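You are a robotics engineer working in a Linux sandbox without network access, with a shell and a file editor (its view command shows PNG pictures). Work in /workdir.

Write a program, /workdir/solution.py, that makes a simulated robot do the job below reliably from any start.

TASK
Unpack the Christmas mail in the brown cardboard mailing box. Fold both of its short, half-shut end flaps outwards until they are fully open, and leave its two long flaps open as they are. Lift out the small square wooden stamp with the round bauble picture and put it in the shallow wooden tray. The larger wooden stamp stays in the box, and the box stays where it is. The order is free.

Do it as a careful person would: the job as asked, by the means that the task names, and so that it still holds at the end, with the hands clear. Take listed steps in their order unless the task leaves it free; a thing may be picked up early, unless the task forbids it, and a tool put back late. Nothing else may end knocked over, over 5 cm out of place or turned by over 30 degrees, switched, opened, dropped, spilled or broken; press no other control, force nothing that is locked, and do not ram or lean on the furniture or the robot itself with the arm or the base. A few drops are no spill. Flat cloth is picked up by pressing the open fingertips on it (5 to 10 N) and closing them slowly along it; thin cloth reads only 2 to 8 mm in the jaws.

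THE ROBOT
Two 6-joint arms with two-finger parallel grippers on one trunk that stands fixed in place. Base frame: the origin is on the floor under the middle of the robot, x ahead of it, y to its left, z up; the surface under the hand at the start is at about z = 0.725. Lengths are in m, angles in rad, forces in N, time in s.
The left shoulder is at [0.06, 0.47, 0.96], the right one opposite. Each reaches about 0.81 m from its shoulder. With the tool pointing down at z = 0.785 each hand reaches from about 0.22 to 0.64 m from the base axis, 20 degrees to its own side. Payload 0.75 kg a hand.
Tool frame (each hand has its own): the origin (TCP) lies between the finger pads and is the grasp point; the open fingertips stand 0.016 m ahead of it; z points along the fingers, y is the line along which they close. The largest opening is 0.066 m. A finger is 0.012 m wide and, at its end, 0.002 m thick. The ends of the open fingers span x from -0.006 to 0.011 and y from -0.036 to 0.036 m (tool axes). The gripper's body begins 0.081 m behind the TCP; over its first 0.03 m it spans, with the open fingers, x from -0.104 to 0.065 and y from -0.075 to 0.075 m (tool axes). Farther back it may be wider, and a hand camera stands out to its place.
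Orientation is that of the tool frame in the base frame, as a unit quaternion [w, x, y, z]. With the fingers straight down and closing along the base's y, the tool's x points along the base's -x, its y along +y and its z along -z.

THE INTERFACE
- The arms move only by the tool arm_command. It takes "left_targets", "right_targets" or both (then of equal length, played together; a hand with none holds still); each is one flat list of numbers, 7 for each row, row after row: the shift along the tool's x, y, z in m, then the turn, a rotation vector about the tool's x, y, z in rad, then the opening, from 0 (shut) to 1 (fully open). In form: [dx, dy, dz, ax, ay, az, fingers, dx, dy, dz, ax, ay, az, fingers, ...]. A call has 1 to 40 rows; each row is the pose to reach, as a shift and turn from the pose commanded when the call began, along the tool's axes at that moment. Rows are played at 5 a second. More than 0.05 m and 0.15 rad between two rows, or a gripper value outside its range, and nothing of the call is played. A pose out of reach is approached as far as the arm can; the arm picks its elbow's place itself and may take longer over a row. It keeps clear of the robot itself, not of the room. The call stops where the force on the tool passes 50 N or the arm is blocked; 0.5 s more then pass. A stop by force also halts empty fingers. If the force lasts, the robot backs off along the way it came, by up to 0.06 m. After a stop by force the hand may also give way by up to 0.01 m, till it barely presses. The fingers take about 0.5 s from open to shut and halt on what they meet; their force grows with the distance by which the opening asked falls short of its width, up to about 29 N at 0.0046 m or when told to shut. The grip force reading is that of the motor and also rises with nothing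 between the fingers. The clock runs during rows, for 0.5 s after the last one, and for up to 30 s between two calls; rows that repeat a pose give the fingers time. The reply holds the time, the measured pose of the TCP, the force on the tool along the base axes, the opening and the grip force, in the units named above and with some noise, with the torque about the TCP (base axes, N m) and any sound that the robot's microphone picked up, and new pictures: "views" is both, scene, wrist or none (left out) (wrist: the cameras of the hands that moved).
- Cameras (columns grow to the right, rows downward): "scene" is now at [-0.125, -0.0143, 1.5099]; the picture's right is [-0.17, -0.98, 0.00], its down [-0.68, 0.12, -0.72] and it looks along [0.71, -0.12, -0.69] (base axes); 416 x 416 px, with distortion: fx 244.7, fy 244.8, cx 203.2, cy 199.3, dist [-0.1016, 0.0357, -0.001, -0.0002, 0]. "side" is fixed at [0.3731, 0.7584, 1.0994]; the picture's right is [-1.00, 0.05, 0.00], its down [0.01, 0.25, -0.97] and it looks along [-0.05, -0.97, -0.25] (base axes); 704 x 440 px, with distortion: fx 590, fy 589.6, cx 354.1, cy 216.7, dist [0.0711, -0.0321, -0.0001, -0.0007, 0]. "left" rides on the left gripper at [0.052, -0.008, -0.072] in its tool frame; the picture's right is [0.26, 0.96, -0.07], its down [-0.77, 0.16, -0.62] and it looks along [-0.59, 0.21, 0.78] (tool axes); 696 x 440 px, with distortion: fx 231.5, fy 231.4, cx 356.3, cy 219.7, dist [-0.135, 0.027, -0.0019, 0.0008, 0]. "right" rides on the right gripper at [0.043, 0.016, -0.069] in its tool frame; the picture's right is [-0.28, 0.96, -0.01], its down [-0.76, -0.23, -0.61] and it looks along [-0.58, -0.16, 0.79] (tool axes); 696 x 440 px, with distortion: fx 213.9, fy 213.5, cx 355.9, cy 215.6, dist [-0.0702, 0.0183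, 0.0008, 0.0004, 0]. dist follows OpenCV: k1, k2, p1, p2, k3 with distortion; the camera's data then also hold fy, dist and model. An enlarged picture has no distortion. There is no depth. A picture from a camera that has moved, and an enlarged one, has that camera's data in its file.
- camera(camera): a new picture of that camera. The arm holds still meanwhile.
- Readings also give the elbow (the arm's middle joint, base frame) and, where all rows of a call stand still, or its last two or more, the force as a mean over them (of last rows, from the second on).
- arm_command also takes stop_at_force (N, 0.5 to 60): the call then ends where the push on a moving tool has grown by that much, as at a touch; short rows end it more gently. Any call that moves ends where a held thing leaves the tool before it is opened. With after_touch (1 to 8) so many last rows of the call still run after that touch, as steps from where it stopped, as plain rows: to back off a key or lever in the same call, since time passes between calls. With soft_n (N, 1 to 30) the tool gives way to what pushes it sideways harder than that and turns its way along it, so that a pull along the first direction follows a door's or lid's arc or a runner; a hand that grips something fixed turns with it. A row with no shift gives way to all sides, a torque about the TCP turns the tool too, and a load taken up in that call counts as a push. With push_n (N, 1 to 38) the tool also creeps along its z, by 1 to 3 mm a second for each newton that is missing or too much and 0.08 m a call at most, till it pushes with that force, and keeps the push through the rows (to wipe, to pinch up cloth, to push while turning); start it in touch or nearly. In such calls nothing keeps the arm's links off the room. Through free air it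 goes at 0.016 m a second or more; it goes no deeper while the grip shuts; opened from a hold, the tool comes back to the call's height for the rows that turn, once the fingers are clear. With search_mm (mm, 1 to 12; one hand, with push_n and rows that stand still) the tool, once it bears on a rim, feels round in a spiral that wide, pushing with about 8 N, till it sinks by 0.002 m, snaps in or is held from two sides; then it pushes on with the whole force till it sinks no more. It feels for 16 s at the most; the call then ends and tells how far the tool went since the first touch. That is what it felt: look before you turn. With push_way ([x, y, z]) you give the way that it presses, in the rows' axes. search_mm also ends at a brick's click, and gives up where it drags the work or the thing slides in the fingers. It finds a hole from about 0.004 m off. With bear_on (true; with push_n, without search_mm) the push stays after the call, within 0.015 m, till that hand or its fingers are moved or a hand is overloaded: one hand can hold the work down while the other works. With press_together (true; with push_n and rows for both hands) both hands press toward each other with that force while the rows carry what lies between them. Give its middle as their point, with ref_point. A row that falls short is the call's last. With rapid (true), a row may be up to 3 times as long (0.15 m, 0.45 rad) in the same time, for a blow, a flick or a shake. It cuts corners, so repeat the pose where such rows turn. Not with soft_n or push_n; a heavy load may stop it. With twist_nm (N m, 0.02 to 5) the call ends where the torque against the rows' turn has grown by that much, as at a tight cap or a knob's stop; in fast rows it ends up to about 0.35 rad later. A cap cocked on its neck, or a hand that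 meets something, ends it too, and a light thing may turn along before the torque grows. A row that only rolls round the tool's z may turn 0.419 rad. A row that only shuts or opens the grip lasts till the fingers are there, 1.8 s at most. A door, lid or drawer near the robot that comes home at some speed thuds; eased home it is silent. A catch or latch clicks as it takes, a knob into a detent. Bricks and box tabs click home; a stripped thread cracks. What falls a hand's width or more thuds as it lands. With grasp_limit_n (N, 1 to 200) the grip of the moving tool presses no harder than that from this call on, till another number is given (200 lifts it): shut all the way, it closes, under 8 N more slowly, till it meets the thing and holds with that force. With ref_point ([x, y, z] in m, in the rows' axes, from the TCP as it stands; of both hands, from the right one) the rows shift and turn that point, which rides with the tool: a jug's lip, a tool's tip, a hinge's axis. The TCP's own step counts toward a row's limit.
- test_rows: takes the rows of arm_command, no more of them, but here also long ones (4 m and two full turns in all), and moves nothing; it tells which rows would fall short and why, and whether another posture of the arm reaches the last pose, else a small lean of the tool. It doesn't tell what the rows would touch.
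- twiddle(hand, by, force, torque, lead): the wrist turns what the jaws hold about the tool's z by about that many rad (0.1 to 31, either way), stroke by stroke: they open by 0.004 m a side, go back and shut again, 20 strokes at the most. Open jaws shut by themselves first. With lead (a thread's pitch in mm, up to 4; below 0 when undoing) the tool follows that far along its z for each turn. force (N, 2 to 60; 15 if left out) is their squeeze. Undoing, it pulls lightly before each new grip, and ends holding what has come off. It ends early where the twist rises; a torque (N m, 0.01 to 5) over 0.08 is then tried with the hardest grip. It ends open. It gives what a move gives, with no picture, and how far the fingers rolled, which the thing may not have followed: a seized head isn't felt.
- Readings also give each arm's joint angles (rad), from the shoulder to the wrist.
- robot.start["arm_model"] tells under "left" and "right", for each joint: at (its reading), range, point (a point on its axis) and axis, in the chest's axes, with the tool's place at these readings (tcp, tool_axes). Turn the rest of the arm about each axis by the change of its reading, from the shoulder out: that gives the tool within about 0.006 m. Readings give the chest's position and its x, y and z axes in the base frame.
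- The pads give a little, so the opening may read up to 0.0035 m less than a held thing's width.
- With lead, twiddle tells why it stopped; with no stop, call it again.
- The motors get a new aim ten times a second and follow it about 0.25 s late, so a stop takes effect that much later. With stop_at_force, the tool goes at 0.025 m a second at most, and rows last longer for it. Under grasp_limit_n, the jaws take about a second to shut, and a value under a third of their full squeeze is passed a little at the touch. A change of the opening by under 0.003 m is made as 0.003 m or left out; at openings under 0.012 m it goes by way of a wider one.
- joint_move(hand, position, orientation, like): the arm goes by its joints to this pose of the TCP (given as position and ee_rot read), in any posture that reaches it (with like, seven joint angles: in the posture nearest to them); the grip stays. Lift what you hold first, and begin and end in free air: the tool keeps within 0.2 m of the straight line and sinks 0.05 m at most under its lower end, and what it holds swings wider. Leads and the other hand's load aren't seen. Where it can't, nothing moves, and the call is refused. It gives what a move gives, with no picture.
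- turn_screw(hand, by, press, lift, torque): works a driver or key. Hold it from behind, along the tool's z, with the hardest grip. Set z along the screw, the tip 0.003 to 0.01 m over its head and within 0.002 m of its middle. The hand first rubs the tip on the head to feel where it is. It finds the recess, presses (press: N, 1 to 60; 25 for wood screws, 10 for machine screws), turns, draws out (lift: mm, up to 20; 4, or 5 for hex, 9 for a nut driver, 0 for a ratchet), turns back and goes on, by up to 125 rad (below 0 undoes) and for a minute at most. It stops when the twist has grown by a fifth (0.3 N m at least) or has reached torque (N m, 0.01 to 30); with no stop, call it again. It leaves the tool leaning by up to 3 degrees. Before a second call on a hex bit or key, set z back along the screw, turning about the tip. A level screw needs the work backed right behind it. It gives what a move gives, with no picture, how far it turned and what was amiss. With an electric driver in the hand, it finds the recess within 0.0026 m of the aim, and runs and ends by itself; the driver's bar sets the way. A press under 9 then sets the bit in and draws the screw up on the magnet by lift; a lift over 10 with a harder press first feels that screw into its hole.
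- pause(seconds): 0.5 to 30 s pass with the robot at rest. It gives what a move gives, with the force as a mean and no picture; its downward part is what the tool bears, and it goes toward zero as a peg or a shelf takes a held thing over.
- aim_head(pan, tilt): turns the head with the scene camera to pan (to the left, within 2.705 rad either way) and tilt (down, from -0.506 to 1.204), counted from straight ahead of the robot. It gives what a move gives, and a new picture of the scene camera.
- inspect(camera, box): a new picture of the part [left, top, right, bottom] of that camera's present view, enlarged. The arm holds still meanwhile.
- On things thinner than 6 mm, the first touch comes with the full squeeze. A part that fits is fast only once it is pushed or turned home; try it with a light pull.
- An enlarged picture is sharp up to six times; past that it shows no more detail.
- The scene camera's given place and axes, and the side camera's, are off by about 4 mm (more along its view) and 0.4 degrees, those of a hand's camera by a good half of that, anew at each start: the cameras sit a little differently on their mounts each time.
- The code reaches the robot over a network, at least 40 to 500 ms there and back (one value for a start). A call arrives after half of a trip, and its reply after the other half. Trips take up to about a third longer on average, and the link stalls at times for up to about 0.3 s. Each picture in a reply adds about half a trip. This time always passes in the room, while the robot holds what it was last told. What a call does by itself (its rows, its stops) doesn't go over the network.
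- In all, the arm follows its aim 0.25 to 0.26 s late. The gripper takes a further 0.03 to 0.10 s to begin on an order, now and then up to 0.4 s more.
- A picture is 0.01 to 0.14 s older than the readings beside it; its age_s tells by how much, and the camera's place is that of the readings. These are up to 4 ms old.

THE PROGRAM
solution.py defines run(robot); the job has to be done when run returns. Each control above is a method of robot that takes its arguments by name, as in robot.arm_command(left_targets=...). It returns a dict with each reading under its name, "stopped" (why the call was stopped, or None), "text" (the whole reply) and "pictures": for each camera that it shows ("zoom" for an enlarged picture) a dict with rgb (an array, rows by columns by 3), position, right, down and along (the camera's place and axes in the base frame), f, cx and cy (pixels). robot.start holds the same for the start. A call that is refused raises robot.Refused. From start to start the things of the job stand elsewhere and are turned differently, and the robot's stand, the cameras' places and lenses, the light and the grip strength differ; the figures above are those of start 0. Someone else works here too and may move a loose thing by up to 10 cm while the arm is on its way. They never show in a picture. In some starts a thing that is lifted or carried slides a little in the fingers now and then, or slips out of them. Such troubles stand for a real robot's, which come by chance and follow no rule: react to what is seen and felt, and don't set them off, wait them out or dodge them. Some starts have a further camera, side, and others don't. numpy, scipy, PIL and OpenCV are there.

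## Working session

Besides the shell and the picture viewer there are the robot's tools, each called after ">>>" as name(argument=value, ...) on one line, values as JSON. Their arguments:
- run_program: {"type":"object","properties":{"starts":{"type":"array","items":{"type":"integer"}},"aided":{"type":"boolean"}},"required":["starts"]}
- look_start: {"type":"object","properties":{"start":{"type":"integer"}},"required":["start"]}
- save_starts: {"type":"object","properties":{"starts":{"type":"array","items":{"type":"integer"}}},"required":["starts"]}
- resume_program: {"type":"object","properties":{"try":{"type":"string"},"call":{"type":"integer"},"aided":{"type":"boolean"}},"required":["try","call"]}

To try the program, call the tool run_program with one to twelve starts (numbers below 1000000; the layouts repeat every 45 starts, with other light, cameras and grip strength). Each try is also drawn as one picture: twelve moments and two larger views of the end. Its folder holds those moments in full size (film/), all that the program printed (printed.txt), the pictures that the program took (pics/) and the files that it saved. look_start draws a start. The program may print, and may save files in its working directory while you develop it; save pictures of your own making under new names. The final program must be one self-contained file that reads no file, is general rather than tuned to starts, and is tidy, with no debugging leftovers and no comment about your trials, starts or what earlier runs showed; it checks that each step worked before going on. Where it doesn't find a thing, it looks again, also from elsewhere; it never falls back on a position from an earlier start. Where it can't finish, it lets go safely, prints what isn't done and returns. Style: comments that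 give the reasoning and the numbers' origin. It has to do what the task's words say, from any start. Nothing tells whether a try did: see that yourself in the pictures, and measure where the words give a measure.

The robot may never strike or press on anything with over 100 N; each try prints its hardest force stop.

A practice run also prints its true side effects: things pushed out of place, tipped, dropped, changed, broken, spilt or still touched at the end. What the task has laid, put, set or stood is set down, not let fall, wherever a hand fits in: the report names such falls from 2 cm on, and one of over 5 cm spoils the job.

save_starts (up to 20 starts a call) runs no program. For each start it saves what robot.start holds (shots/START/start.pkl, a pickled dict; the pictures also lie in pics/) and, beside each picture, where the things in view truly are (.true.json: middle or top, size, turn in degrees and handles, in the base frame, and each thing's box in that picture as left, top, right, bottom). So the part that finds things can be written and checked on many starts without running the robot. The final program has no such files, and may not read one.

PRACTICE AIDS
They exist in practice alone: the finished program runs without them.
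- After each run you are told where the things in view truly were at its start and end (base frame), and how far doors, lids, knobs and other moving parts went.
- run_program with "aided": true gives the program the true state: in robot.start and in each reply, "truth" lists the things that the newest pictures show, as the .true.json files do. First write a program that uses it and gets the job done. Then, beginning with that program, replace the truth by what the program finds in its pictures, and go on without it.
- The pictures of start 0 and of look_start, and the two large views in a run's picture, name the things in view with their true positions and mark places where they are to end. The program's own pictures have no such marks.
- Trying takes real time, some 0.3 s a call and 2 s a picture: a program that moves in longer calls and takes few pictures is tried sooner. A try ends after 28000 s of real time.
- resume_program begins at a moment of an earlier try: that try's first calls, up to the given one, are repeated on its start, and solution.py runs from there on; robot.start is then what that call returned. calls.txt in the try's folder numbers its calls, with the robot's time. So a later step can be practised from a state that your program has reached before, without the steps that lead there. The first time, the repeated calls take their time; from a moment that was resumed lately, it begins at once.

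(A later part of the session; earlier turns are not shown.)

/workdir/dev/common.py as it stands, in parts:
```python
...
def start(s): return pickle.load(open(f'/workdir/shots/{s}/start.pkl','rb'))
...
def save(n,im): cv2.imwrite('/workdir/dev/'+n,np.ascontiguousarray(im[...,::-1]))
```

```bash
cd /workdir/dev; cat p2_arm.py p3_plan.py; cat tail.py
```

```text
# ---------------------------------------------------------------------------------------------
# The arms
# ---------------------------------------------------------------------------------------------

SPARE_REACH = 0.01  # kept for the corrections that a last look brings


class Arm:
    """A pose is (position, axes). It is a true one, as the head sees it, unless called read."""

    # Friction holds a joint till its aim is this far ahead, and the shoulder also sags. Both
    # are measured by moving to and fro; at the fingers the shoulder's part comes to 2 cm.
    PLAY = np.array([0.002, 0.017, 0.0045, 0.002, 0.0015, 0.002])
    SAG = np.array([0, 0.018, 0, 0, 0, 0])

    def __init__(self, robot, side):
        self.robot, self.side = robot, side
        model = robot.start["arm_model"][side]
        chain = np.array([*np.array(model["point"])[[1, 3, 5]], model["tcp"]])
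        self.shoulder = chain[0] + robot.start["chest position"]
        self.upper, self.fore, self.hand = np.linalg.norm(np.diff(chain, axis=0), axis=1)
        self.wrist_range = np.array(model["range"])[4:, 1]
        self.play, self.lead = self.PLAY.copy(), self.SAG.copy()
        self.offset, self.gap = Offset(), OPENING
        self.white = white_of(robot.start["pictures"][side]["rgb"])
        self.note(robot.start)
        self.first_views = [View(robot.start["pictures"][side], self.white, self.read, Offset())]
        self.mount = np.zeros(3)

    def note(self, reply):
        w, *xyz = reply[self.side + "_ee_rot"]
        axes = Rotation.from_quat([*xyz, w]).as_matrix()
        self.read = np.array(reply[self.side + "_position"]), axes
        self.width, self.push_up = reply[self.side + "_grip_width"], reply[self.side + "_force"][2]

    @property
    def pose(self):
        return self.offset.true(*self.read)

    def joints(self, p, R):
        """Swing, shoulder, elbow and three wrist angles for a read pose, with the elbow up."""
        wrist = p - self.hand * R[:, 2] - self.shoulder
        far, a, b = np.linalg.norm(wrist), self.upper, self.fore
        elbow = np.arccos(np.clip((far ** 2 - a ** 2 - b ** 2) / (2 * a * b), -1, 1))
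        shoulder = np.arccos(wrist[2] / far) - np.arctan2(b * np.sin(elbow), a + b * np.cos(elbow))
        swing = np.arctan2(wrist[1], wrist[0])
        W = (turn(Z * swing) @ turn(Y * (shoulder + elbow))).T @ R
        return np.array([swing, shoulder, elbow, np.arctan2(W[1, 2], W[0, 2]),
                         np.arccos(np.clip(W[2, 2], -1, 1)), np.arctan2(W[2, 1], -W[2, 0])])

    def forward(self, q):
        upper = turn(Z * q[0]) @ turn(Y * q[1])
        fore = upper @ turn(Y * q[2])
        R = fore @ turn(Z * q[3]) @ turn(Y * q[4]) @ turn(Z * q[5])
        return self.shoulder + (self.upper * upper + self.fore * fore + self.hand * R)[:, 2], R

    def spare_reach(self, pose):
        """In metres, below 0 if out of reach; 0.1 rad to a stop of the wrist counts as 5 mm."""
        p, R = self.offset.read(*pose)
        far = np.linalg.norm(p - self.hand * R[:, 2] - self.shoulder)
        spare = self.upper + self.fore - 0.01 - far  # it stops 1 cm short of a straight arm
        if spare < 0:
            return spare
        wrist = self.joints(p, R)[3:]
        bend = wrist[1] - 0.1  # a straight wrist would spin round
        return min(spare, 0.05 * min(bend, *(self.wrist_range - 0.02 - np.abs(wrist))))

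    def leaned(self, p, R, spare=SPARE_REACH, most=60, pivot=0.0):
        """The pose, leaned toward the shoulder as far as the reach demands. It keeps its height,
        and leans about a point that lies pivot metres under the TCP."""
        axis = unit(np.cross(p - self.shoulder, Z))
        poses = ((p + pivot * np.tan(lean) * np.cross(axis, Z), turn(axis * lean) @ R)
                 for lean in np.arange(0, most + 1, 2) * DEG)
        return next((pose for pose in poses if self.spare_reach(pose) > spare), (p, R))

    def trace(self, start, poses, step):
        """Joint angles along straight lines. The hand turns as even joint moves would turn it,
        so it never takes the way through the wrist's stop."""
        p, R = self.offset.read(*start)
        path = [self.joints(p, R)]
        for pose in poses:
            pose = self.leaned(*pose, spare=0, most=6)  # the offset may be newer than the plan
            if self.spare_reach(pose) < 0:
                raise Trouble(f"a pose is out of the {self.side} arm's reach")
            goal, R = self.offset.read(*pose)
            q, change = path[-1], self.joints(goal, R) - path[-1]
            axes = [self.forward(q + share * change)[1] for share in np.linspace(0, 1, 9)]
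            turning = 8 * max(np.linalg.norm(turn_of(a.T @ b)) for a, b in zip(axes, axes[1:]))
            # A radian counts as 27 cm, which keeps the longest rows under the limit of 0.15 rad.
            way = max(np.linalg.norm(goal - p), 0.27 * max(turning, *np.abs(change)))
            count = int(way / step) + 1
            # The soft joints overshoot a sudden stop, so each line eases in and out.
            speeds = np.convolve(np.ones(count), np.ones(3 if count < 4 else 6))
            for share in np.cumsum(speeds) / speeds.sum():
                _, R = self.forward(q + share * change)
                path.append(self.joints(p + share * (goal - p), R))
            p = goal
        return path

    def send(self, rows):
        reply = self.robot.arm_command(**{self.side + "_targets": np.ravel(rows).tolist()})
        self.note(reply)
        if reply["stopped"]:
            self.lead = self.SAG.copy()  # a stop brings the aim back to where the arm is
            kind = Slip if "left the tool" in reply["stopped"] else Trouble
            raise kind(f"the {self.side} arm {reply['stopped']}")

    def move(self, *poses, step=0.035):
        """Where a joint turns back, its play is taken up first, in rows of its own."""
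        path = self.trace(self.pose, poses, step)
        aims = [path[0] + self.lead]
        for q, ahead in zip(path, path[1:]):
            # The factor takes up all play within 2 mm of way, and little of it for mere noise.
            lead = np.clip(self.lead + 12 * (ahead - q), -self.play, self.play)
            if np.abs(lead - self.lead).sum() > 0.008:
                aims += [q + (self.lead + lead) / 2, q + lead]
            aims.append(ahead + lead)
            self.lead = lead
        aims = [self.forward(aim - self.SAG) for aim in aims + aims[-1:]]  # one more to settle
        for first in range(0, len(aims) - 1, 40):
            origin, axes = aims[first]
            self.send([[*(p - origin) @ axes, *turn_of(axes.T @ R), self.gap / OPENING]
                       for p, R in aims[first + 1:first + 41]])

    def settle(self, pose, within=0.002):
        """Go to a pose in free air and correct what is left, learning the shoulder's play."""
        for _ in range(4):
            before, way = self.lead[1], np.linalg.norm(self.pose[0] - pose[0])
            self.move(pose)
            short = (self.joints(*self.offset.read(*pose)) - self.joints(*self.read))[1]
            if way < 0.12:  # on longer ways the sag changes too
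                turned = (self.lead[1] - before) / (2 * self.play[1])
                self.play[1] = play = np.clip(self.play[1] + 0.3 * turned * short, 0.01, 0.028)
                self.lead[1] = np.clip(self.lead[1] + 0.3 * abs(turned) * short, -play, play)
            if np.linalg.norm(self.pose[0] - pose[0]) < within:
                break

    def touch_down(self):
        """Lower the hand till what it holds stands. Stretched out, the arm is soft and then
        stays behind its aim; folded, it is stiff and the force rises. So both are added up."""
        R, behind, short = self.pose[1], np.zeros(6), 0.0
        friction = np.clip(self.push_up, 3, 10)  # what the joints alone show on the way down
        for _ in range(8):
            aim = self.pose[0] - 0.008 * Z, R
            self.move(aim, step=0.004)
            behind += self.joints(*self.offset.read(*aim)) - self.joints(*self.read)
            short += self.pose[0][2] - aim[0][2]
            if 1000 * short + self.push_up - friction > 13:  # free air gives up to 9 mm and 2 N
                self.lead = self.lead + behind
                self.move(self.pose)  # takes the push off, so the hand won't drop as it opens
                return
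        raise Trouble(f"the {self.side} hand found nothing to set the stamp on")

    @property
    def holds(self):
        return self.gap == 0 and self.width > 0.01

    def grip(self, *gaps):
        """Go through these openings, and wait at the last: the fingers may begin 0.5 s late."""
        gaps = np.minimum(gaps + 3 * gaps[-1:], OPENING)
        self.gap = gaps[-1]
        self.send([[0, 0, 0, 0, 0, 0, gap / OPENING] for gap in gaps])

    def release(self):
        if self.gap < OPENING:
            self.grip(OPENING)

    def view(self):
        self.note(self.robot.pause(seconds=0.5))
        picture = self.robot.camera(camera=self.side)["pictures"][self.side]
        view = View(picture, self.white, self.read, self.offset)
        if len(self.first_views) < 4:  # enough for something bright to pass behind each finger
            self.first_views.append(view)
            self.mount = mount_error(self.first_views)
        view.eye += self.read[1] @ self.mount
        return view


# ---------------------------------------------------------------------------------------------
# Planning: of many ways to hold the hand, the plainest that is in reach and touches nothing else
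# ---------------------------------------------------------------------------------------------

HAND = hand_points(OPENING)
PLATFORM = block([0, 0, 0.42], [0.36, 1.4, 0.84])  # the robot's own stand, as its head sees it
LEAST_ROOM, AMPLE_ROOM = 0.004, 0.02  # the hand's place is known to about 4 mm
STRAY = 0.012  # in the middle of a long way, the soft arm leaves its line by up to this much
FLAP_AIM = 121 * DEG  # a little farther out than the open long flaps
FLAP_GAP = CARD + 0.002  # the card is never squeezed, and can slide where the hand errs
FLAP_LAG = 7 * DEG  # behind the fingers: that play and the pads' give, over the 25 mm they cover
HOVER = 0.035  # this far above its grasp, the fingertips clear the stamp by 2 cm
GRIP_DEPTH = 0.016  # of the fingertips under the stamp's top: two thirds of its thickness


@dataclass
class Hold:
    """How a hand lies on the stamp. All but yaw and lean are there only for reach or room."""
    yaw: float  # of the two sides that it takes
    lean: float  # about the line of closing, so the pads still lie flat
    shift: float = 0.0  # along those sides
    tilt: float = 0.0  # toward one finger
    skew: float = 0.0  # turned against the stamp, which the closing fingers then bring in line
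    depth: float = GRIP_DEPTH

    def pose(self, place):
        level = turn(Z * (self.yaw + self.skew))
        R = level @ turn(X * self.tilt) @ turn(-Y * self.lean) @ DOWN
        return place + level[:, 0] * self.shift - Z * self.depth - R[:, 2] * TIP, R

    @property
    def cost(self):
        """In metres of room: a half turn is worth 6 mm, as are 23 degrees of lean or 9 of tilt."""
        return np.abs([self.yaw, self.lean, self.shift, self.tilt, self.skew,
                       self.depth - GRIP_DEPTH]) @ [0.002, 0.015, 0.6, 0.04, 0.03, 1]


@dataclass
class Plan:
    arm: Arm
    way_in: list  # poses from above the box down to where the work begins
    work: list
    way_out: list
    score: float  # the room round the hand, less a cost for awkwardness
    hold: Hold = None
    closed: range = range(0)  # the poses of work at which the fingers are closed round a flap


def best_plan(options, make):
    """Options are (cost in metres of room, arguments for make). None if none of them works."""
    best = None
    for cost, *arguments in sorted(options, key=lambda option: option[0]):
        if best and best.score >= AMPLE_ROOM - cost:
            break
        plan = make(*arguments)
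        if plan and (not best or plan.score - cost > best.score):
            best = replace(plan, score=plan.score - cost)
    return best


class Planner:
    def __init__(self, box, tray):
        self.box, self.tray = box, tray
        self.safe_z = box.top + 0.06  # for the TCP: fingers and a stamp hang 3 cm lower
        self.blocks = self.obstacles()

    def obstacles(self, without=None):
        return np.array([*self.box.blocks(without), *self.tray.blocks(), PLATFORM])

    def way_up(self, arm, pose, z=None):
        """Straight up, with a pose every 4 cm, since the hand may have to lean as it rises."""
        p, R = pose
        rise = max((z or self.safe_z) - p[2], HOVER)
        rises = np.linspace(rise, HOVER, max(round(rise / 0.04), 1))[::-1]
        return [arm.leaned(p + Z * rise, R) for rise in rises]

    def way_with(self, stamp, arm, goal, low):
        """From the grasp to just above the goal. Over known ground it is no higher than need be,
        since a stamp that slips from a small height neither tumbles nor rolls off the table."""
        p, R = arm.pose
        points = np.vstack([HAND, (corners(stamp.body())[0] - p) @ R])
        lowest = max(p[2], goal[0][2]) + Stamp.THICK + AMPLE_ROOM if low else self.safe_z
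        for z in [*np.arange(lowest, self.safe_z, 0.01), self.safe_z]:
            up, down = self.way_up(arm, (p, R), z), self.way_up(arm, goal, z)[::-1]
            across = [arm.offset.true(*arm.forward(q)) for q in arm.trace(up[-1], down[:1], 0.01)]
            rooms = [self.room(arm, [pose], self.blocks, points) for pose in across]
            if all(rooms > LEAST_ROOM + STRAY * np.sin(np.linspace(0, np.pi, len(rooms)))):
                break
        return up + down

    def plan(self, arm, work, blocks, **details):
        if any(arm.spare_reach(pose) < SPARE_REACH for pose in work):
            return None
        room = self.room(arm, work, blocks)
        if room < LEAST_ROOM:
            return None
        way_in, way_out = self.way_up(arm, work[0])[::-1], self.way_up(arm, work[-1])
        if any(arm.spare_reach(pose) < SPARE_REACH for pose in way_in + way_out):
            return None
        room = min(room, self.room(arm, way_in + way_out * (len(work) > 1), blocks))
        return Plan(arm, way_in, work, way_out, room, **details) if room >= LEAST_ROOM else None

    @staticmethod
    def room(arm, poses, blocks, points=HAND):
        room = AMPLE_ROOM
        for p, R in poses:
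            wrist = (p - arm.hand * R[:, 2])[None]  # a ball of 5 cm radius holds wrist and forearm
            room = min(room, distances(p + points @ R.T, blocks).min(),
                       distances(wrist, blocks)[0] - 0.05)
            if room < LEAST_ROOM:
                break
        return room

    def flap(self, arms, name):
        """One open finger lifts a low flap's edge till the hand has room to lie along the flap.
        The fingers then close round it and turn it about its hinge, as far as this arm reaches.

        A mere push would not do, since a stiff fold may hold better than the box's footing.
        """
        box, out, now = self.box, Box.OUTWARD[name], getattr(self.box, name)
        hinge, length, _ = box.flap(name)
        blocks = self.obstacles(name)

        def along(angle):
            return Z * np.sin(angle) - out * np.cos(angle)

        def make(arm, slope, lifted, turned, lean, shift):
            def pose_at(tip, angle, gap):
                R = box.axes @ turn(X * out[1] * (np.pi / 2 - angle)) @ turn(-Y * lean) @ DOWN
                inner_finger = R @ [0.002, -out[1] * gap / 2, TIP]
                return box.place + box.axes @ (hinge + tip + X * shift) - inner_finger, R

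            # The tip passes the edge at 18 mm and then reaches 18 mm under it, some four times
            # what the hand's place is off. To turn the flap, the fingers cover half of it.
            tips = [length * along(now) - 0.018 * (out + Z)]
            if lifted > now + 5 * DEG:
                tips += [length * along(angle) - 0.018 * along(max(angle, slope))
                         for angle in np.linspace(now, lifted, 3)]
            work = [pose_at(tip, slope, OPENING) for tip in tips]
            if slope >= lifted:
                count = 2 + int((turned - slope) / (20 * DEG))  # chords within 1 mm of the arc
                for angle in np.linspace(slope, turned + FLAP_LAG, count):
                    tip = length * (0.75 * along(angle - FLAP_LAG) - 0.25 * along(angle))
                    work.append(pose_at(tip, angle, 0))
                work.append(pose_at(tip + 0.015 * along(angle), angle, 0))  # draws off along it
            return self.plan(arm, work, blocks, closed=range(len(tips), len(work) - 1))

        # An arm that can't reach steeply enough to close can still lift, with flatter fingers.
        # Past 60 degrees that is mostly a sideways push, and so the last resort.
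        stages = [(cost, slope * DEG, lifted * DEG, lifted * DEG) for slope in (40, 25, 10)
                  for lifted, cost in ((50, 0.076), (60, 0.068), (70, 0.1), (80, 0.13))]
        # Fingers that are steeper than the flap raise it as they close; past 20 degrees they
        # begin to shove the box. What one arm leaves short, the other takes over.
        for lead, short in itertools.product(np.arange(10, 51, 5) * DEG,
                                             np.array([0, 25, 35, 45, 55, 65]) * DEG):
            slope = np.clip(now + lead, 50 * DEG, FLAP_AIM + FLAP_LAG - short)
            cost = 0.01 * (slope - now) + 0.3 * max(slope - now - 20 * DEG, 0) ** 2
            cost += 0.01 * (short > 0) + 0.035 * short
            stages.append((cost, slope, 50 * DEG, FLAP_AIM - short))
        leans, shifts = np.arange(0, 41, 8) * DEG, np.arange(-2, 3) * 0.012
        choices = itertools.product(arms, set(stages), leans, shifts)
        return best_plan([(cost + 0.015 * lean + 0.15 * abs(shift), arm, *angles, lean, shift)
                          for arm, (cost, *angles), lean, shift in choices
                          if angles[-1] >= min(now + 15 * DEG, FLAP_AIM)], make)

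    def grasp(self, arm, stamp, cramped=False):
        """A grasp by two opposite sides; in a cramped place, more awkward ones are tried too."""
        def both_ways(*steps):
            return np.array([0, *steps, *-np.array(steps)])

        def make(hold):
            return self.plan(arm, [hold.pose(stamp.place)], self.blocks, hold=hold)

        choices = [wrap(stamp.yaw + np.arange(4) * np.pi / 2),
                   both_ways(4, 8, 12, 20, 28, 36, 44) * DEG]
        if cramped:
            # A skewed stamp must still pass between fingers 16 mm wide, with 3 mm to each side.
            skews = [skew for skew in both_ways(12, 22) * DEG
                     if (stamp.side + 0.016 * abs(np.sin(skew))) / np.cos(skew) < OPENING - 0.006]
            choices += [both_ways(0.006, 0.012), both_ways(7, 14) * DEG, skews, (GRIP_DEPTH, 0.011)]
        else:
            choices += [both_ways(0.006), both_ways(6) * DEG]
        holds = itertools.starmap(Hold, itertools.product(*choices))
        return best_plan([(hold.cost, hold) for hold in holds], make)

    def put_down(self, grasp, stamp, spots, taker=None):
        """Where to set the held stamp, of spots (cost, point); a taker must be able to grasp it."""
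        def make(spot, by, slant):
            yaw = grasp.hold.yaw + by
            there = Stamp(*spot + Z * (Stamp.THICK + abs(slant) * stamp.side / 2), yaw, stamp.side)
            hold = replace(grasp.hold, yaw=yaw, lean=grasp.hold.lean + slant, tilt=0, skew=0)
            plan = self.plan(grasp.arm, [hold.pose(there.place)], self.blocks)
            if plan and taker:
                onward = self.grasp(taker, there)
                return onward and replace(plan, score=min(plan.score, onward.score + 0.005))
            return plan

        # In a tight place it may land on an edge: at 12 degrees its middle then sinks by 5 mm.
        choices = itertools.product(spots, np.arange(-180, 180, 30) * DEG, (-12 * DEG, 0, 12 * DEG))
        return best_plan([(cost + 0.001 * abs(by) + 0.04 * abs(slant), spot, by, slant)
                          for (cost, spot), by, slant in choices], make)


# ---- practice logging ----
import pickle as _pk, time as _tm
np.set_printoptions(suppress=True,linewidth=200,precision=3)
_L=[]; _log=[]; _depth=[0]; _T={}
def _say(*a): _log.append('%3d '%len(_L)+'  '*_depth[0]+' '.join(str(x) for x in a))
def _f(x):
    if isinstance(x,Arm): return x.side
    if isinstance(x,Offset): return 'off(%.0f %.0f %.0f|%.1f %.1f %.1f)'%(x.x*1e3,x.y*1e3,x.z*1e3,x.ax/DEG,x.ay/DEG,x.az/DEG)
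    if isinstance(x,Box): return 'box(%.3f %.3f %.3f y%.1f %.3f %.3f %.3f L%.0f R%.0f F%.0f B%.0f)'%(x.x,x.y,x.z,x.yaw/DEG,x.length,x.width,x.height,x.left/DEG,x.right/DEG,x.front/DEG,x.back/DEG)
    if isinstance(x,Tray): return 'tray(%.3f %.3f y%.1f %.3f %.3f %.3f)'%(x.x,x.y,x.yaw/DEG,x.length,x.width,x.height)
    if isinstance(x,Stamp): return '%s(%.3f %.3f %.3f y%.1f s%.4f)'%('Rubber' if x.rubber_up else 'Stamp',x.x,x.y,x.z,x.yaw/DEG,x.side)
    if isinstance(x,Plan): return 'plan(%s %.4f %s z%s %s)'%(x.arm.side,x.score,x.work[0][0],x.work[0][1][:,2],np.array(list(vars(x.hold).values())) if x.hold else '')
    if isinstance(x,(float,np.floating)): return '%.3f'%x
    if isinstance(x,(str,bool,int,np.bool_)) or x is None: return str(x)
    if isinstance(x,np.ndarray) and x.size==3: return str(x)
    if isinstance(x,(tuple,list)) and len(x)<3: return '['+' '.join(_f(y) for y in x)+']'
    return '.'
def _wrap(owner,name,after=None,quiet=False):
    fn=owner[name] if isinstance(owner,dict) else getattr(owner,name)
    def w(*a,**k):
        if not quiet: _say('>',name,*[_f(x) for x in a])
        _depth[0]+=1; t=_tm.time()
        try: r=fn(*a,**k)
        except Exception as e:
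            _depth[0]-=1; _say('!',name,repr(e)); raise
        _depth[0]-=1
        if r is not None or after or quiet: _say('<',name,_f(r),after(r,*a) if after else '','%.0fs'%(_tm.time()-t))
        return r
    if isinstance(owner,dict): owner[name]=w
    else: setattr(owner,name,w)
def _true(*names): return ' TRUE '+' '.join('%s %s %s %s %s'%(_T[n]['centre'],_T[n].get('foot_top_z',''),_T[n].get('size',''),[_T[n][k] for k in ('yaw','tilt','now') if k in _T[n]],'') for n in names if n in _T) if _T else ''
def _bx(): return ' %s %s'%([_T['mailing box %s flap'%n]['now'] for n in ('left','right')],[_T['mailing box'][k] for k in ('centre','yaw','tilt')]) if _T else ''
def _ag(v,j): return 'box %.2f tray %.2f'%(agreement(j.box.blocks(),v,j.tray.blocks()),agreement(j.tray.blocks(),v,j.box.blocks()))
_after={'confirm':lambda r,j,*_:'' if not r else '%.2f %.2f '%(agreement(j.box.blocks(),j.box_view),agreement(j.tray.blocks(),j.tray_view,j.box.blocks()))+_f(j.box)+_f(j.tray)+(' TRUE %s %s %s'%([_T['mailing box %s flap'%n]['now'] for n in ('left','right')],_T['mailing box']['centre'],_T['mailing box']['yaw']) if _T else ''),
 'measure_height':lambda r,j:_f(j.box)+_f(j.arms[0].offset)+_true('mailing box'),'calibrate':lambda r,j,a:_f(a.offset),
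 'look':lambda r,j,a,*_:_f(a.offset),'sight_stamp':lambda r,j,*_:_f(j.stamp)+_true('bauble stamp'),'locate_stamp':lambda r,j,*_:_f(j.stamp)+_true('bauble stamp')}
for _n,_v in list(vars(Job).items()):
    if callable(_v) and _n not in ('__init__','nearest','travel','park','zoom','close_up','miss','container_of','view_from_above','views_into_box','approach','other','doubt','place_stamp','attempt','flap_step'): _wrap(Job,_n,_after.get(_n),_n in ('look','confirm','sight_stamp'))
_wrap(Planner,'flap',quiet=True); _wrap(Planner,'way_with',lambda r,s,*a:'top %.3f above table, safe %.3f'%(max(p[2] for p,_ in r)-s.box.z,s.safe_z-s.box.z),True)
_cu=Job.check_unmoved
def _cu2(j,t):
    global agreement
    a=agreement
    def b(*x): r=a(*x); _say('UNMOVED',type(t).__name__,'%.2f'%r,len(Edges(x[0],x[1],3,x[2]).strength)); return r
    agreement=b
    try: _cu(j,t)
    finally: agreement=a
Job.check_unmoved=_cu2
_wrap(Arm,'grip',lambda r,a,*g:'%s width %.4f at %s'%(a.side,a.width,a.pose[0]),True)
_wrap(Arm,'touch_down',lambda r,a:'%s'%a.pose[0])
_wrap(Arm,'move',lambda r,a,*p:'%s %s err %s'%(a.side,p[-1][0],np.round(1000*(a.pose[0]-p[-1][0])))+_bx(),True)
_wrap(globals(),'fit',lambda r,t,v,*_:_f(t[0])+str(len(v)),True)
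class _Rec:
    def __init__(s,r): s._r=r; s.start=r.start; s.Refused=r.Refused
    def __getattr__(s,n):
        def call(**k):
            r=getattr(s._r,n)(**k); _L.append((n,k,r))
            for t in r.get('truth') or []: _T[t['name']+('_top' if 'top' in t else '')]=t
            if 'sound' in r.get('text','').lower() or 'heard' in r.get('text','').lower(): _say('SOUND',[l for l in r['text'].split('\n') if 'sound' in l.lower() or 'heard' in l.lower()])
            return r
        return call
_run=run
def run(robot):
    try: _run(_Rec(robot))
    finally:
        open('log.txt','w').write('\n'.join(_log)+'\n')
        _pk.dump((robot.start,_L),open('rec.pkl','wb'))
```

```bash
cd /workdir; sed -n 100,230p runs/026_start810017/calls.txt | cut -c1-200; ls runs/026_start810017; for d in runs/02[56]_*; do if grep -q Broke $d/printed.txt; then echo == $d; cat $d/printed.txt; fi; done
```

```text
100 255.5 s inspect
101 255.8 s inspect
102 256.8 s inspect
103 261.9 s arm_command
104 263.1 s pause
105 263.2 s camera
106 266.0 s arm_command
107 267.1 s pause
108 267.3 s camera
109 271.5 s arm_command
110 271.7 s inspect
111 272.9 s pause
112 273.1 s camera
113 277.1 s arm_command
114 278.3 s pause
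115 278.5 s camera
116 280.6 s arm_command
117 283.3 s arm_command
118 284.9 s arm_command
119 294.1 s arm_command
120 296.2 s arm_command
121 298.1 s arm_command
122 303.8 s arm_command
123 303.9 s inspect
124 304.1 s inspect
125 305.0 s inspect
126 305.3 s inspect
127 313.9 s arm_command
128 314.0 s inspect
129 315.3 s pause
130 315.4 s camera
131 321.1 s arm_command
132 322.3 s pause
133 322.4 s camera
134 327.0 s arm_command
135 334.1 s arm_command
136 334.3 s inspect
137 334.6 s inspect
138 335.6 s inspect
139 335.9 s inspect
140 344.6 s arm_command
141 344.8 s inspect
142 346.1 s pause
143 346.2 s camera
144 351.4 s arm_command
145 352.6 s pause
146 352.8 s camera
147 354.4 s arm_command
148 355.9 s arm_command
149 359.0 s arm_command
150 360.8 s arm_command
151 362.5 s arm_command
152 366.4 s arm_command
153 369.2 s arm_command
154 371.1 s arm_command
155 377.5 s arm_command
156 377.7 s inspect
157 377.9 s inspect
158 378.9 s inspect
159 379.2 s inspect
160 387.7 s arm_command
161 387.8 s inspect
162 389.1 s pause
163 389.2 s camera
164 394.4 s arm_command
165 395.5 s pause
166 395.7 s camera
167 397.3 s arm_command
168 399.9 s arm_command
169 401.6 s arm_command
170 407.1 s arm_command
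171 407.3 s inspect
172 409.3 s arm_command
173 411.1 s arm_command
174 413.0 s arm_command
175 414.8 s arm_command
176 416.7 s arm_command
177 418.6 s arm_command
178 420.3 s arm_command
179 424.7 s arm_command
180 426.2 s arm_command
181 431.2 s arm_command
182 431.4 s inspect
183 431.6 s inspect
184 432.6 s inspect
185 432.9 s inspect
calls.txt
film
film.png
pics
printed.txt
solution.py
== runs/025_start2515
Broke off: the left arm stopped in row 13 (left hand): the held thing left the tool; the commanded pose is now the measured one
Broke off: the left arm stopped in row 13 (left hand): the held thing left the tool; the commanded pose is now the measured one
Done: both end flaps are open and the bauble stamp lies in the tray.
== runs/025_start90000
Broke off: the left arm stopped in row 8 (left hand): the held thing left the tool; the commanded pose is now the measured one
Done: both end flaps are open and the bauble stamp lies in the tray.
== runs/026_start810017
Broke off: the left arm stopped in row 40 (left hand): the held thing left the tool; the commanded pose is now the measured one
Broke off: the stamp is no longer where it was
Broke off: the right arm stopped in row 13 (right hand): the held thing left the tool; the commanded pose is now the measured one
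Done: both end flaps are open and the bauble stamp lies in the tray.
== runs/026_start81011
Broke off: the right arm stopped in row 8 (right hand): the held thing left the tool; the commanded pose is now the measured one
Done: both end flaps are open and the bauble stamp lies in the tray.
```

```bash
cd /workdir/dev; ls; cat x_drop.py; cat show.sh ed.py; ls ../runs | awk -F_ '{print $1}' | uniq -c | tr '\n' ' '; grep -l "left the tool" ../runs/*/printed.txt | while read f; do echo $f $(grep -o "the [a-z]* arm stopped in row [0-9]*" $f | tr '\n' ';'); done; nproc
```

```text
a1.py
a2.py
a3.py
a4.py
a5.py
a6.py
a7.py
a8.py
a9.py
b1.py
b2.py
b3.py
b4.py
b5.py
b6.py
build.sh
c1.py
c2.py
c3.py
c4.py
clean.py
common.py
d1.py
d2.py
d3.py
d4.py
d5.py
d6.py
dbg.py
drift.py
e1.py
e2.py
e3.py
e4.py
e5.py
e6.py
e7.py
e8.py
e9.py
ed.py
f1.py
f2.py
f3.py
fl0.pkl
fl1.pkl
flaps.sh
g1.py
g2.py
g3.py
g4.py
g5.py
g6.py
g7.py
g8.py
g9.py
kin.py
lib0.py
o1.txt
o2.txt
old
old2
old3
old4
p1_vision.py
p2_arm.py
p3_plan.py
p4_job.py
replay.py
res.py
s2.py
sc0.png
sc1.png
sc2.png
show.sh
summ.py
summ.txt
t1.py
tail.py
v.png
vis0.py
x_drop.py
x_pics.py


# practice only: let the stamp fall on purpose, to try the recovery
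_deliver=Job.deliver; _drops=[3]; _fails=[0]
def _drop(self,plan,check=True):
    if not _drops[0] or not check: return _deliver(self,plan,check)
    arm=plan.arm
    if _drops[0]==1 and not self.tray.covers(plan.work[0][0]): return _deliver(self,plan,check)
    _drops[0]-=1
    rng=np.random.default_rng(int(abs(self.box.x)*1e7)+_drops[0])
    p,R=arm.pose; d=plan.way_in[0][0]-p; d[2]=0
    if _drops[0]==2: d=turn(Z*rng.uniform(0,6.3))@X*rng.uniform(.01,.04)*[.5,1,0]-Z*rng.uniform(0,.06)
    elif self.box.covers(p): d=d*rng.uniform(.75,1)
    else: d=d*rng.uniform(.2,1)
    arm.move(arm.leaned(p+d,R))
    arm.grip(arm.width+0.006); arm.grip(0)
    raise Slip('practice drop')
Job.deliver=_drop
_attempt=Job.attempt
def _att(self,step):
    ok=_attempt(self,step); _fails[0]+=not ok
    if _fails[0]>2+3-_drops[0]: raise SystemError('GAVE UP')
    return ok
Job.attempt=_att
_run0=run
def run(robot):
    try: _run0(robot)
    except SystemError as e: print(e)
#!/bin/bash
# compact log of a try
grep -v "fit [0-9]\|> advance\|> survey\|> plan_delivery\|> carry_stamp\|> stamp_\|> locate\|! advance\|! carry" /workdir/runs/$1/log.txt | if [ -z "$2" ]; then grep -v "< move"; else awk -v a=$2 -v b=$3 '$1>=a && $1<=b'; fi | sed 's/  */ /g; s/ None / /' | cut -c1-190
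def sub(f,a,b):
    s=open(f).read(); assert s.count(a)==1,(f,a,s.count(a)); open(f,'w').write(s.replace(a,b))
def between(f,a,b,new):
    s=open(f).read(); i=s.index(a); j=s.index(b,i) if b else len(s); open(f,'w').write(s[:i]+new+s[j:])
      1 004       1 005       3 006       6 007       3 008       1 009       1 010       4 011      12 012       4 013      10 014       8 015       6 016      12 017      12 018       8 019      10 020       2 021       2 022      12 023      12 024      12 025      12 026 ../runs/011_start30/printed.txt
../runs/012_start94/printed.txt
../runs/014_start104/printed.txt
../runs/014_start106/printed.txt
../runs/014_start108/printed.txt
../runs/014_start11/printed.txt
../runs/014_start93/printed.txt
../runs/015_start148/printed.txt the left arm stopped in row 14;
../runs/017_start209/printed.txt the left arm stopped in row 9;
../runs/018_start215/printed.txt the right arm stopped in row 7;the right arm stopped in row 19;
../runs/019_start215/printed.txt the right arm stopped in row 10;
../runs/023_start242/printed.txt the right arm stopped in row 18;
../runs/025_start2515/printed.txt the left arm stopped in row 13;the left arm stopped in row 13;
../runs/025_start90000/printed.txt the left arm stopped in row 8;
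../runs/026_start810017/printed.txt the left arm stopped in row 40;the right arm stopped in row 13;
../runs/026_start81011/printed.txt the right arm stopped in row 8;
2
```

```bash
cd /workdir; python3 -c "
from PIL import Image
import glob
ds=sorted(glob.glob('runs/026_*'))
W=Image.new('RGB',(1600,1050))
from PIL import ImageDraw
for i,d in enumerate(ds):
    z=sorted(glob.glob(d+'/pics/*_zoom.png'))
    a=Image.open(z[-4]).resize((260,260)); b=Image.open(z[-3]).resize((260,260))
    x,y=(i%3)*530,(i//3)*262
    W.paste(a,(x,y)); W.paste(b,(x+260,y)); ImageDraw.Draw(W).text((x+3,y+3),d[9:],fill=(255,0,0))
W.save('/tmp/ends26.png')
"
```

```text
(no output)
```

View /tmp/ends26.png

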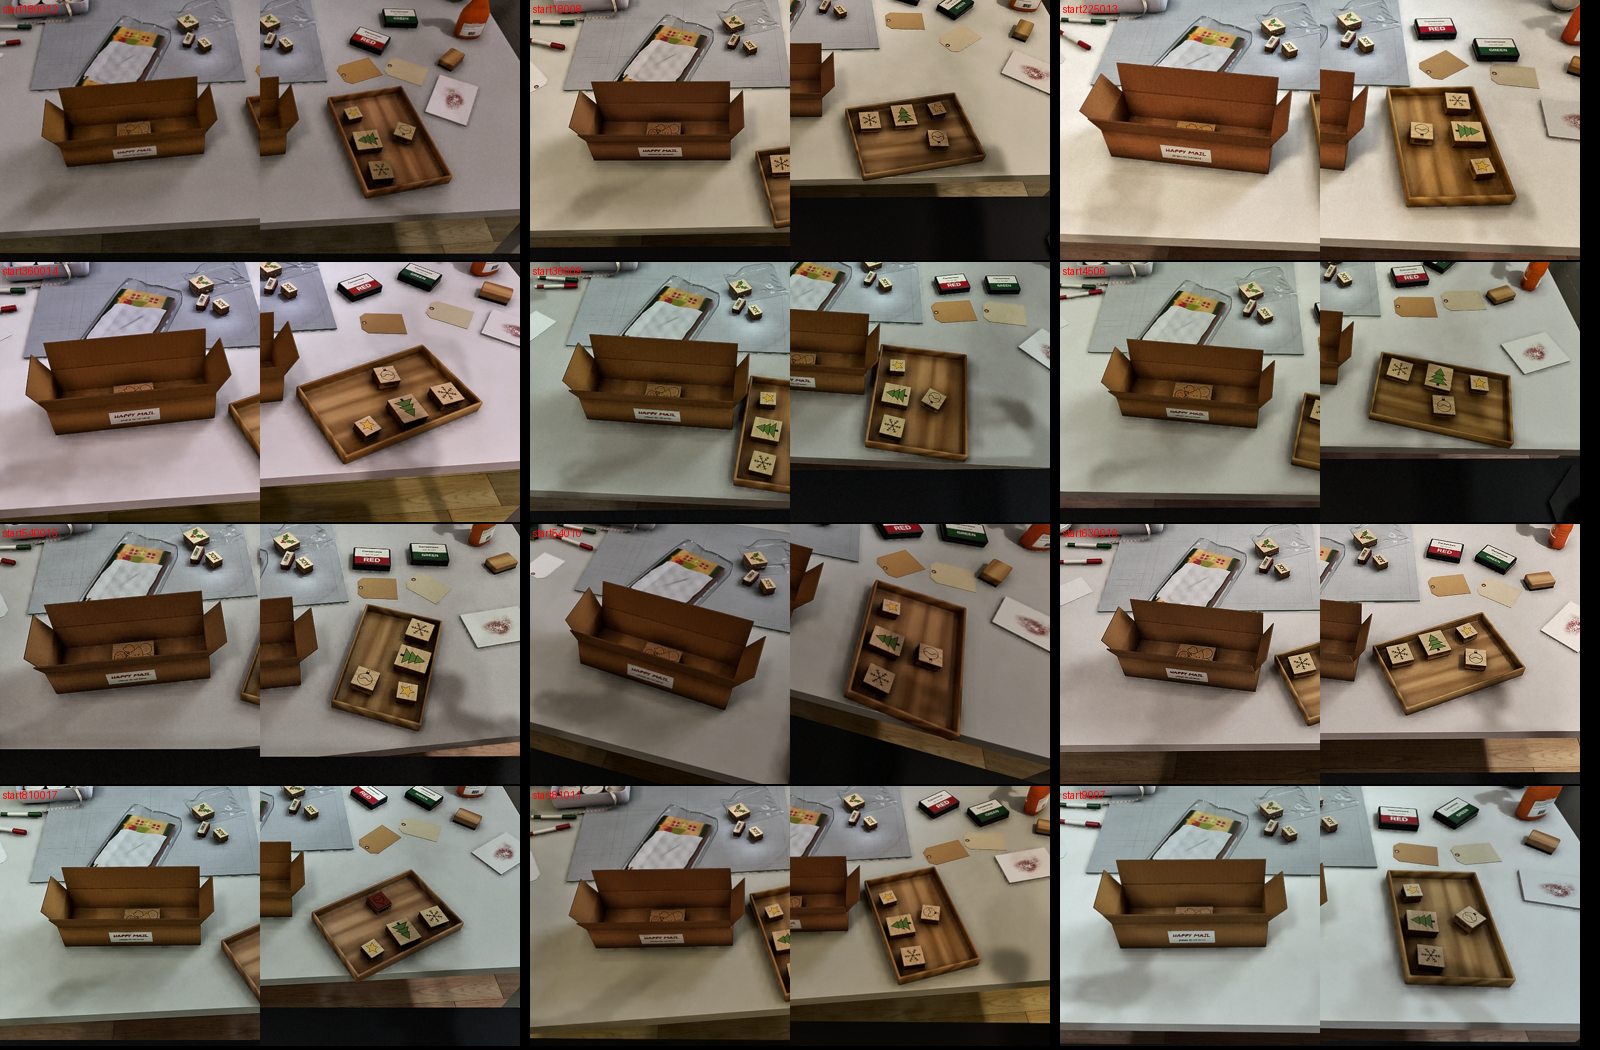

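```bash
cd /workdir/dev; md5sum ../solution.py; mkdir -p old5; cp -n p?_*.py tail.py old5/; cp -n ../solution.py old5/solution_final.py; cat g8.py; echo ------; cat c2.py; echo ------; cat replay.py; echo -----; cat common.py; ls ../shots | wc -l; ls ../runs/02[0-4]*/rec.pkl | wc -l; df -h /workdir | tail -1
```

```text
b068810c174f3fedcb0d74a28c2f5dc8  ../solution.py
# planner coverage on made-up layouts
from c2 import *
FLAP_OPEN=114*DEG;fails=[];N=0;t0=time.time();stages=[]
for k in range(int(sys.argv[1]),400,2):
    if time.time()-t0>480: break
    g=np.random.default_rng(k)
    arms,box,tray,T=layout(k%45); box.front=116*DEG; box.back=99*DEG; box.left=31*DEG; box.right=33*DEG
    for a in arms: a.offset=Offset(*g.normal(0,.005,3),*g.normal(0,2.5*DEG,3))
    box.x=g.uniform(.42,.565); box.y=g.uniform(.05,.225); box.yaw=g.uniform(-10,10)*DEG
    while True:
        tray.x=g.uniform(.37,.54); tray.y=g.uniform(-.38,-.08); tray.yaw=g.uniform(-np.pi,np.pi)
        if not box.covers(plane(tray,tray.width/2,tray.length/2,.005),.03).any(): break
    side,_,th=T['bauble stamp']['size']; N+=1; why=None; n=0
    for name in ('left','right'):
        for _ in range(5):
            if getattr(box,name)>FLAP_OPEN: break
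            pl=Planner(box,tray).flap(arms,name); n+=1
            if not pl: why='%s flap at %.0f'%(name,getattr(box,name)/DEG); break
            p,R=pl.work[pl.closed[-1]] if len(pl.closed) else pl.work[-1]
            out=Box.OUTWARD[name]; gap=0 if len(pl.closed) else OPENING
            d=box.local(p+R@[.002,-out[1]*gap/2,TIP])-box.flap(name)[0]
            setattr(box,name,np.arctan2(d[2],-d@out)+(3*DEG if len(pl.closed) else -8*DEG))
        else: why='%s flap loops at %.0f'%(name,getattr(box,name)/DEG)
    stages.append(n)
    box.left=box.right=122*DEG; P=Planner(box,tray)
    st=Stamp(*(box.place+Z*(.004+2*th)),box.yaw,side)
    gr=P.grasp(arms[0],st) or P.grasp(arms[0],st,True)
    if not gr: why='grasp'
    else:
        grid=plane(Thing(.35,0,box.z,0),.2,.25,.002); free=~box.covers(grid,.02)&~tray.covers(grid,.01)&(grid[...,0]>.25)&(grid[...,0]<box.x)
        spots=[(c+.03*abs(p[1]),p) for c,p in free_spots(grid,free,.71*side,.05)]
        pd=P.put_down(gr,st,spots,arms[1])
        if not pd: why='table'
    if why: print(k,why,np.round([*box.place,box.yaw/DEG,box.length,tray.x,tray.y,tray.yaw/DEG],3),flush=True)
print(N,np.bincount(stages))
------
from common import *
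import time
for f in ('p1_vision.py','p2_arm.py','p3_plan.py'): exec(open(f).read())
np.set_printoptions(suppress=True,linewidth=200,precision=3)
class Rb: pass
bp=best_plan
def best_plan(options,make):
    def mk(*a):
        p=make(*a)
        if p: p.work=type('L',(list,),{})(p.work); p.work.args=a; p.work.room=p.score
        return p
    return bp(options,mk)
def layout(s):
    rb=Rb(); rb.start=start(s%45); T=truth(s%45); arms=Arm(rb,'left'),Arm(rb,'right')
    b=T['mailing box']; t=T['wooden stamp tray']
    box=Box(*b['centre'][:2],b['foot_top_z'][0],(b['yaw']+90)*DEG,*b['size'])
    tray=Tray(*t['centre'][:2],t['foot_top_z'][0],(t['yaw']+90)*DEG,*t['size'])
    if s>=45:
        g=np.random.default_rng(s); box.x,box.y,box.z,box.yaw=g.uniform(.41,.565),g.uniform(.04,.235),g.uniform(.68,.83),g.uniform(-10,10)*DEG
        tray.z=box.z; tray.y=min(tray.y,box.y-.36)
        for a in arms: a.offset=Offset(*g.normal(0,.005,3),*g.normal(0,.04,3))
    return arms,box,tray,T
if __name__=='__main__':
  for s in map(int,sys.argv[1:]):
    arms,box,tray,T=layout(s); o='%2d'%s; t0=time.time()
    for name in ('left','right'):
        o+=' |'
        while getattr(box,name)<FLAP_AIM-.1:
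            p=Planner(box,tray).flap(arms,name)
            if not p: o+=' NONE %s'%box.place; break
            a=p.work.args; o+=' %s%.0f/%.0f-%.0f l%.0f s%.0f r%.0f;'%(a[0].side[0].upper(),*np.array(a[1:5])/DEG,a[5]*1e3,p.work.room*1e3)
            setattr(box,name,a[3]-2*DEG)
    print(o,'%.0fs'%(time.time()-t0),flush=True)
------
"""Replays a recorded try against the present code; returns the job when call n is asked for."""
from common import *
import time
for f in ('p1_vision.py','p2_arm.py','p3_plan.py','p4_job.py','dbg.py'): exec(open('/workdir/dev/'+f).read())
np.set_printoptions(suppress=True,linewidth=200,precision=3)
class End(BaseException): pass
class Play:
    class Refused(Exception): pass
    def __init__(s,d,n):
        s.start,s.L=pickle.load(open(glob.glob(f'/workdir/runs/{d}')[-1]+'/rec.pkl','rb')); s.i=0; s.n=min(n,len(s.L))
    def __getattr__(s,name):
        def call(**k):
            if s.i>=s.n: raise End()
            if s.L[s.i][0]!=name:
                if name=='arm_command': return [r for n,_,r in s.L[:s.i] if 'left_position' in r][-1]
                while s.L[s.i][0]=='arm_command': s.i+=1
                if s.L[s.i][0]!=name: print('MISMATCH',s.i,name,s.L[s.i][0]); raise End()
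            s.i+=1; return s.L[s.i-1][2]
        return call
VIEWS=[]; _vi=View.__init__
def _init(s,*a,**k): _vi(s,*a,**k); VIEWS.append(s)
View.__init__=_init
def replay(d,n):
    job=Job(Play(d,n))
    try:
        for _ in range(12):
            job.attempt(job.advance)
    except End: pass
    return job
-----
import json,glob,pickle,sys,numpy as np,cv2
def truth(s):
    T={}
    for f in glob.glob(f'/workdir/shots/{s}/pics/*.true.json'):
        for t in json.load(open(f))['things']:
            T[t['name']+('_top' if 'top' in t else '')]=t
    return T
def start(s): return pickle.load(open(f'/workdir/shots/{s}/start.pkl','rb'))
def starts(): return sorted(int(p.split('/')[-1]) for p in glob.glob('/workdir/shots/*'))
def grid(ims,cols):
    h=max(i.shape[0] for i in ims); w=max(i.shape[1] for i in ims)
    rows=(len(ims)+cols-1)//cols
    G=np.zeros((rows*h,cols*w,3),np.uint8)
    for k,i in enumerate(ims):
        if i.ndim==2: i=np.dstack([i]*3)
        G[k//cols*h:k//cols*h+i.shape[0],k%cols*w:k%cols*w+i.shape[1]]=i
    return G
def save(n,im): cv2.imwrite('/workdir/dev/'+n,np.ascontiguousarray(im[...,::-1]))
45
38
/dev/vda        252G  8.9G   73G  11% /
```

```bash
cd /workdir; python3 -c "
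import pickle,glob,numpy as np
s=pickle.load(open(sorted(glob.glob('shots/*/start.pkl'))[0],'rb'))
m=s['arm_model']['left']
print(np.array(m['range'])); print(np.array(m['point'])); print(m['tcp'])
"; grep -l "practice drop" runs/*/printed.txt | while read f; do echo "$f: $(tail -2 $f | cut -c1-80 | tr '\n' '|')"; done
```

```text
[[-3.05433  3.05433]
 [-1.81514  1.22173]
 [ 0.       0.     ]
 [ 0.03491  3.10669]
 [-3.05433  3.05433]
 [-1.8326   2.19911]
 [-3.05433  3.05433]]
[[ 0.06    0.47   -0.0481]
 [ 0.06    0.47    0.    ]
 [ 0.06    0.47    0.    ]
 [ 0.1383  0.3729  0.2793]
 [ 0.2638  0.2172  0.2797]
 [ 0.3265  0.1393  0.28  ]
 [ 0.3257  0.1405  0.1752]]
[0.3251, 0.1415, 0.0802]
runs/015_start141/printed.txt: GAVE UP|Done: both end flaps are open and the bauble stamp lies in the tray.|
runs/015_start142/printed.txt: GAVE UP|Done: both end flaps are open and the bauble stamp lies in the tray.|
runs/015_start143/printed.txt: GAVE UP|Done: both end flaps are open and the bauble stamp lies in the tray.|
runs/015_start144/printed.txt: GAVE UP|Done: both end flaps are open and the bauble stamp lies in the tray.|
runs/015_start145/printed.txt: GAVE UP|Done: both end flaps are open and the bauble stamp lies in the tray.|
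runs/015_start146/printed.txt: GAVE UP|Done: both end flaps are open and the bauble stamp lies in the tray.|
runs/015_start147/printed.txt: GAVE UP|Done: both end flaps are open and the bauble stamp lies in the tray.|
runs/015_start148/printed.txt: GAVE UP|Done: both end flaps are open and the bauble stamp lies in the tray.|
runs/016_start149/printed.txt: Broke off: practice drop|Done: both end flaps are open and the bauble stamp lies in the tray.|
runs/016_start150/printed.txt: Broke off: the bauble stamp was not found|GAVE UP|
runs/016_start151/printed.txt: Broke off: practice drop|Done: both end flaps are open and the bauble stamp lies in the tray.|
runs/016_start152/printed.txt: Broke off: the bauble stamp was not found|GAVE UP|
runs/016_start153/printed.txt: Broke off: practice drop|Done: both end flaps are open and the bauble stamp lies in the tray.|
runs/016_start154/printed.txt: Broke off: the bauble stamp was not found|GAVE UP|
```

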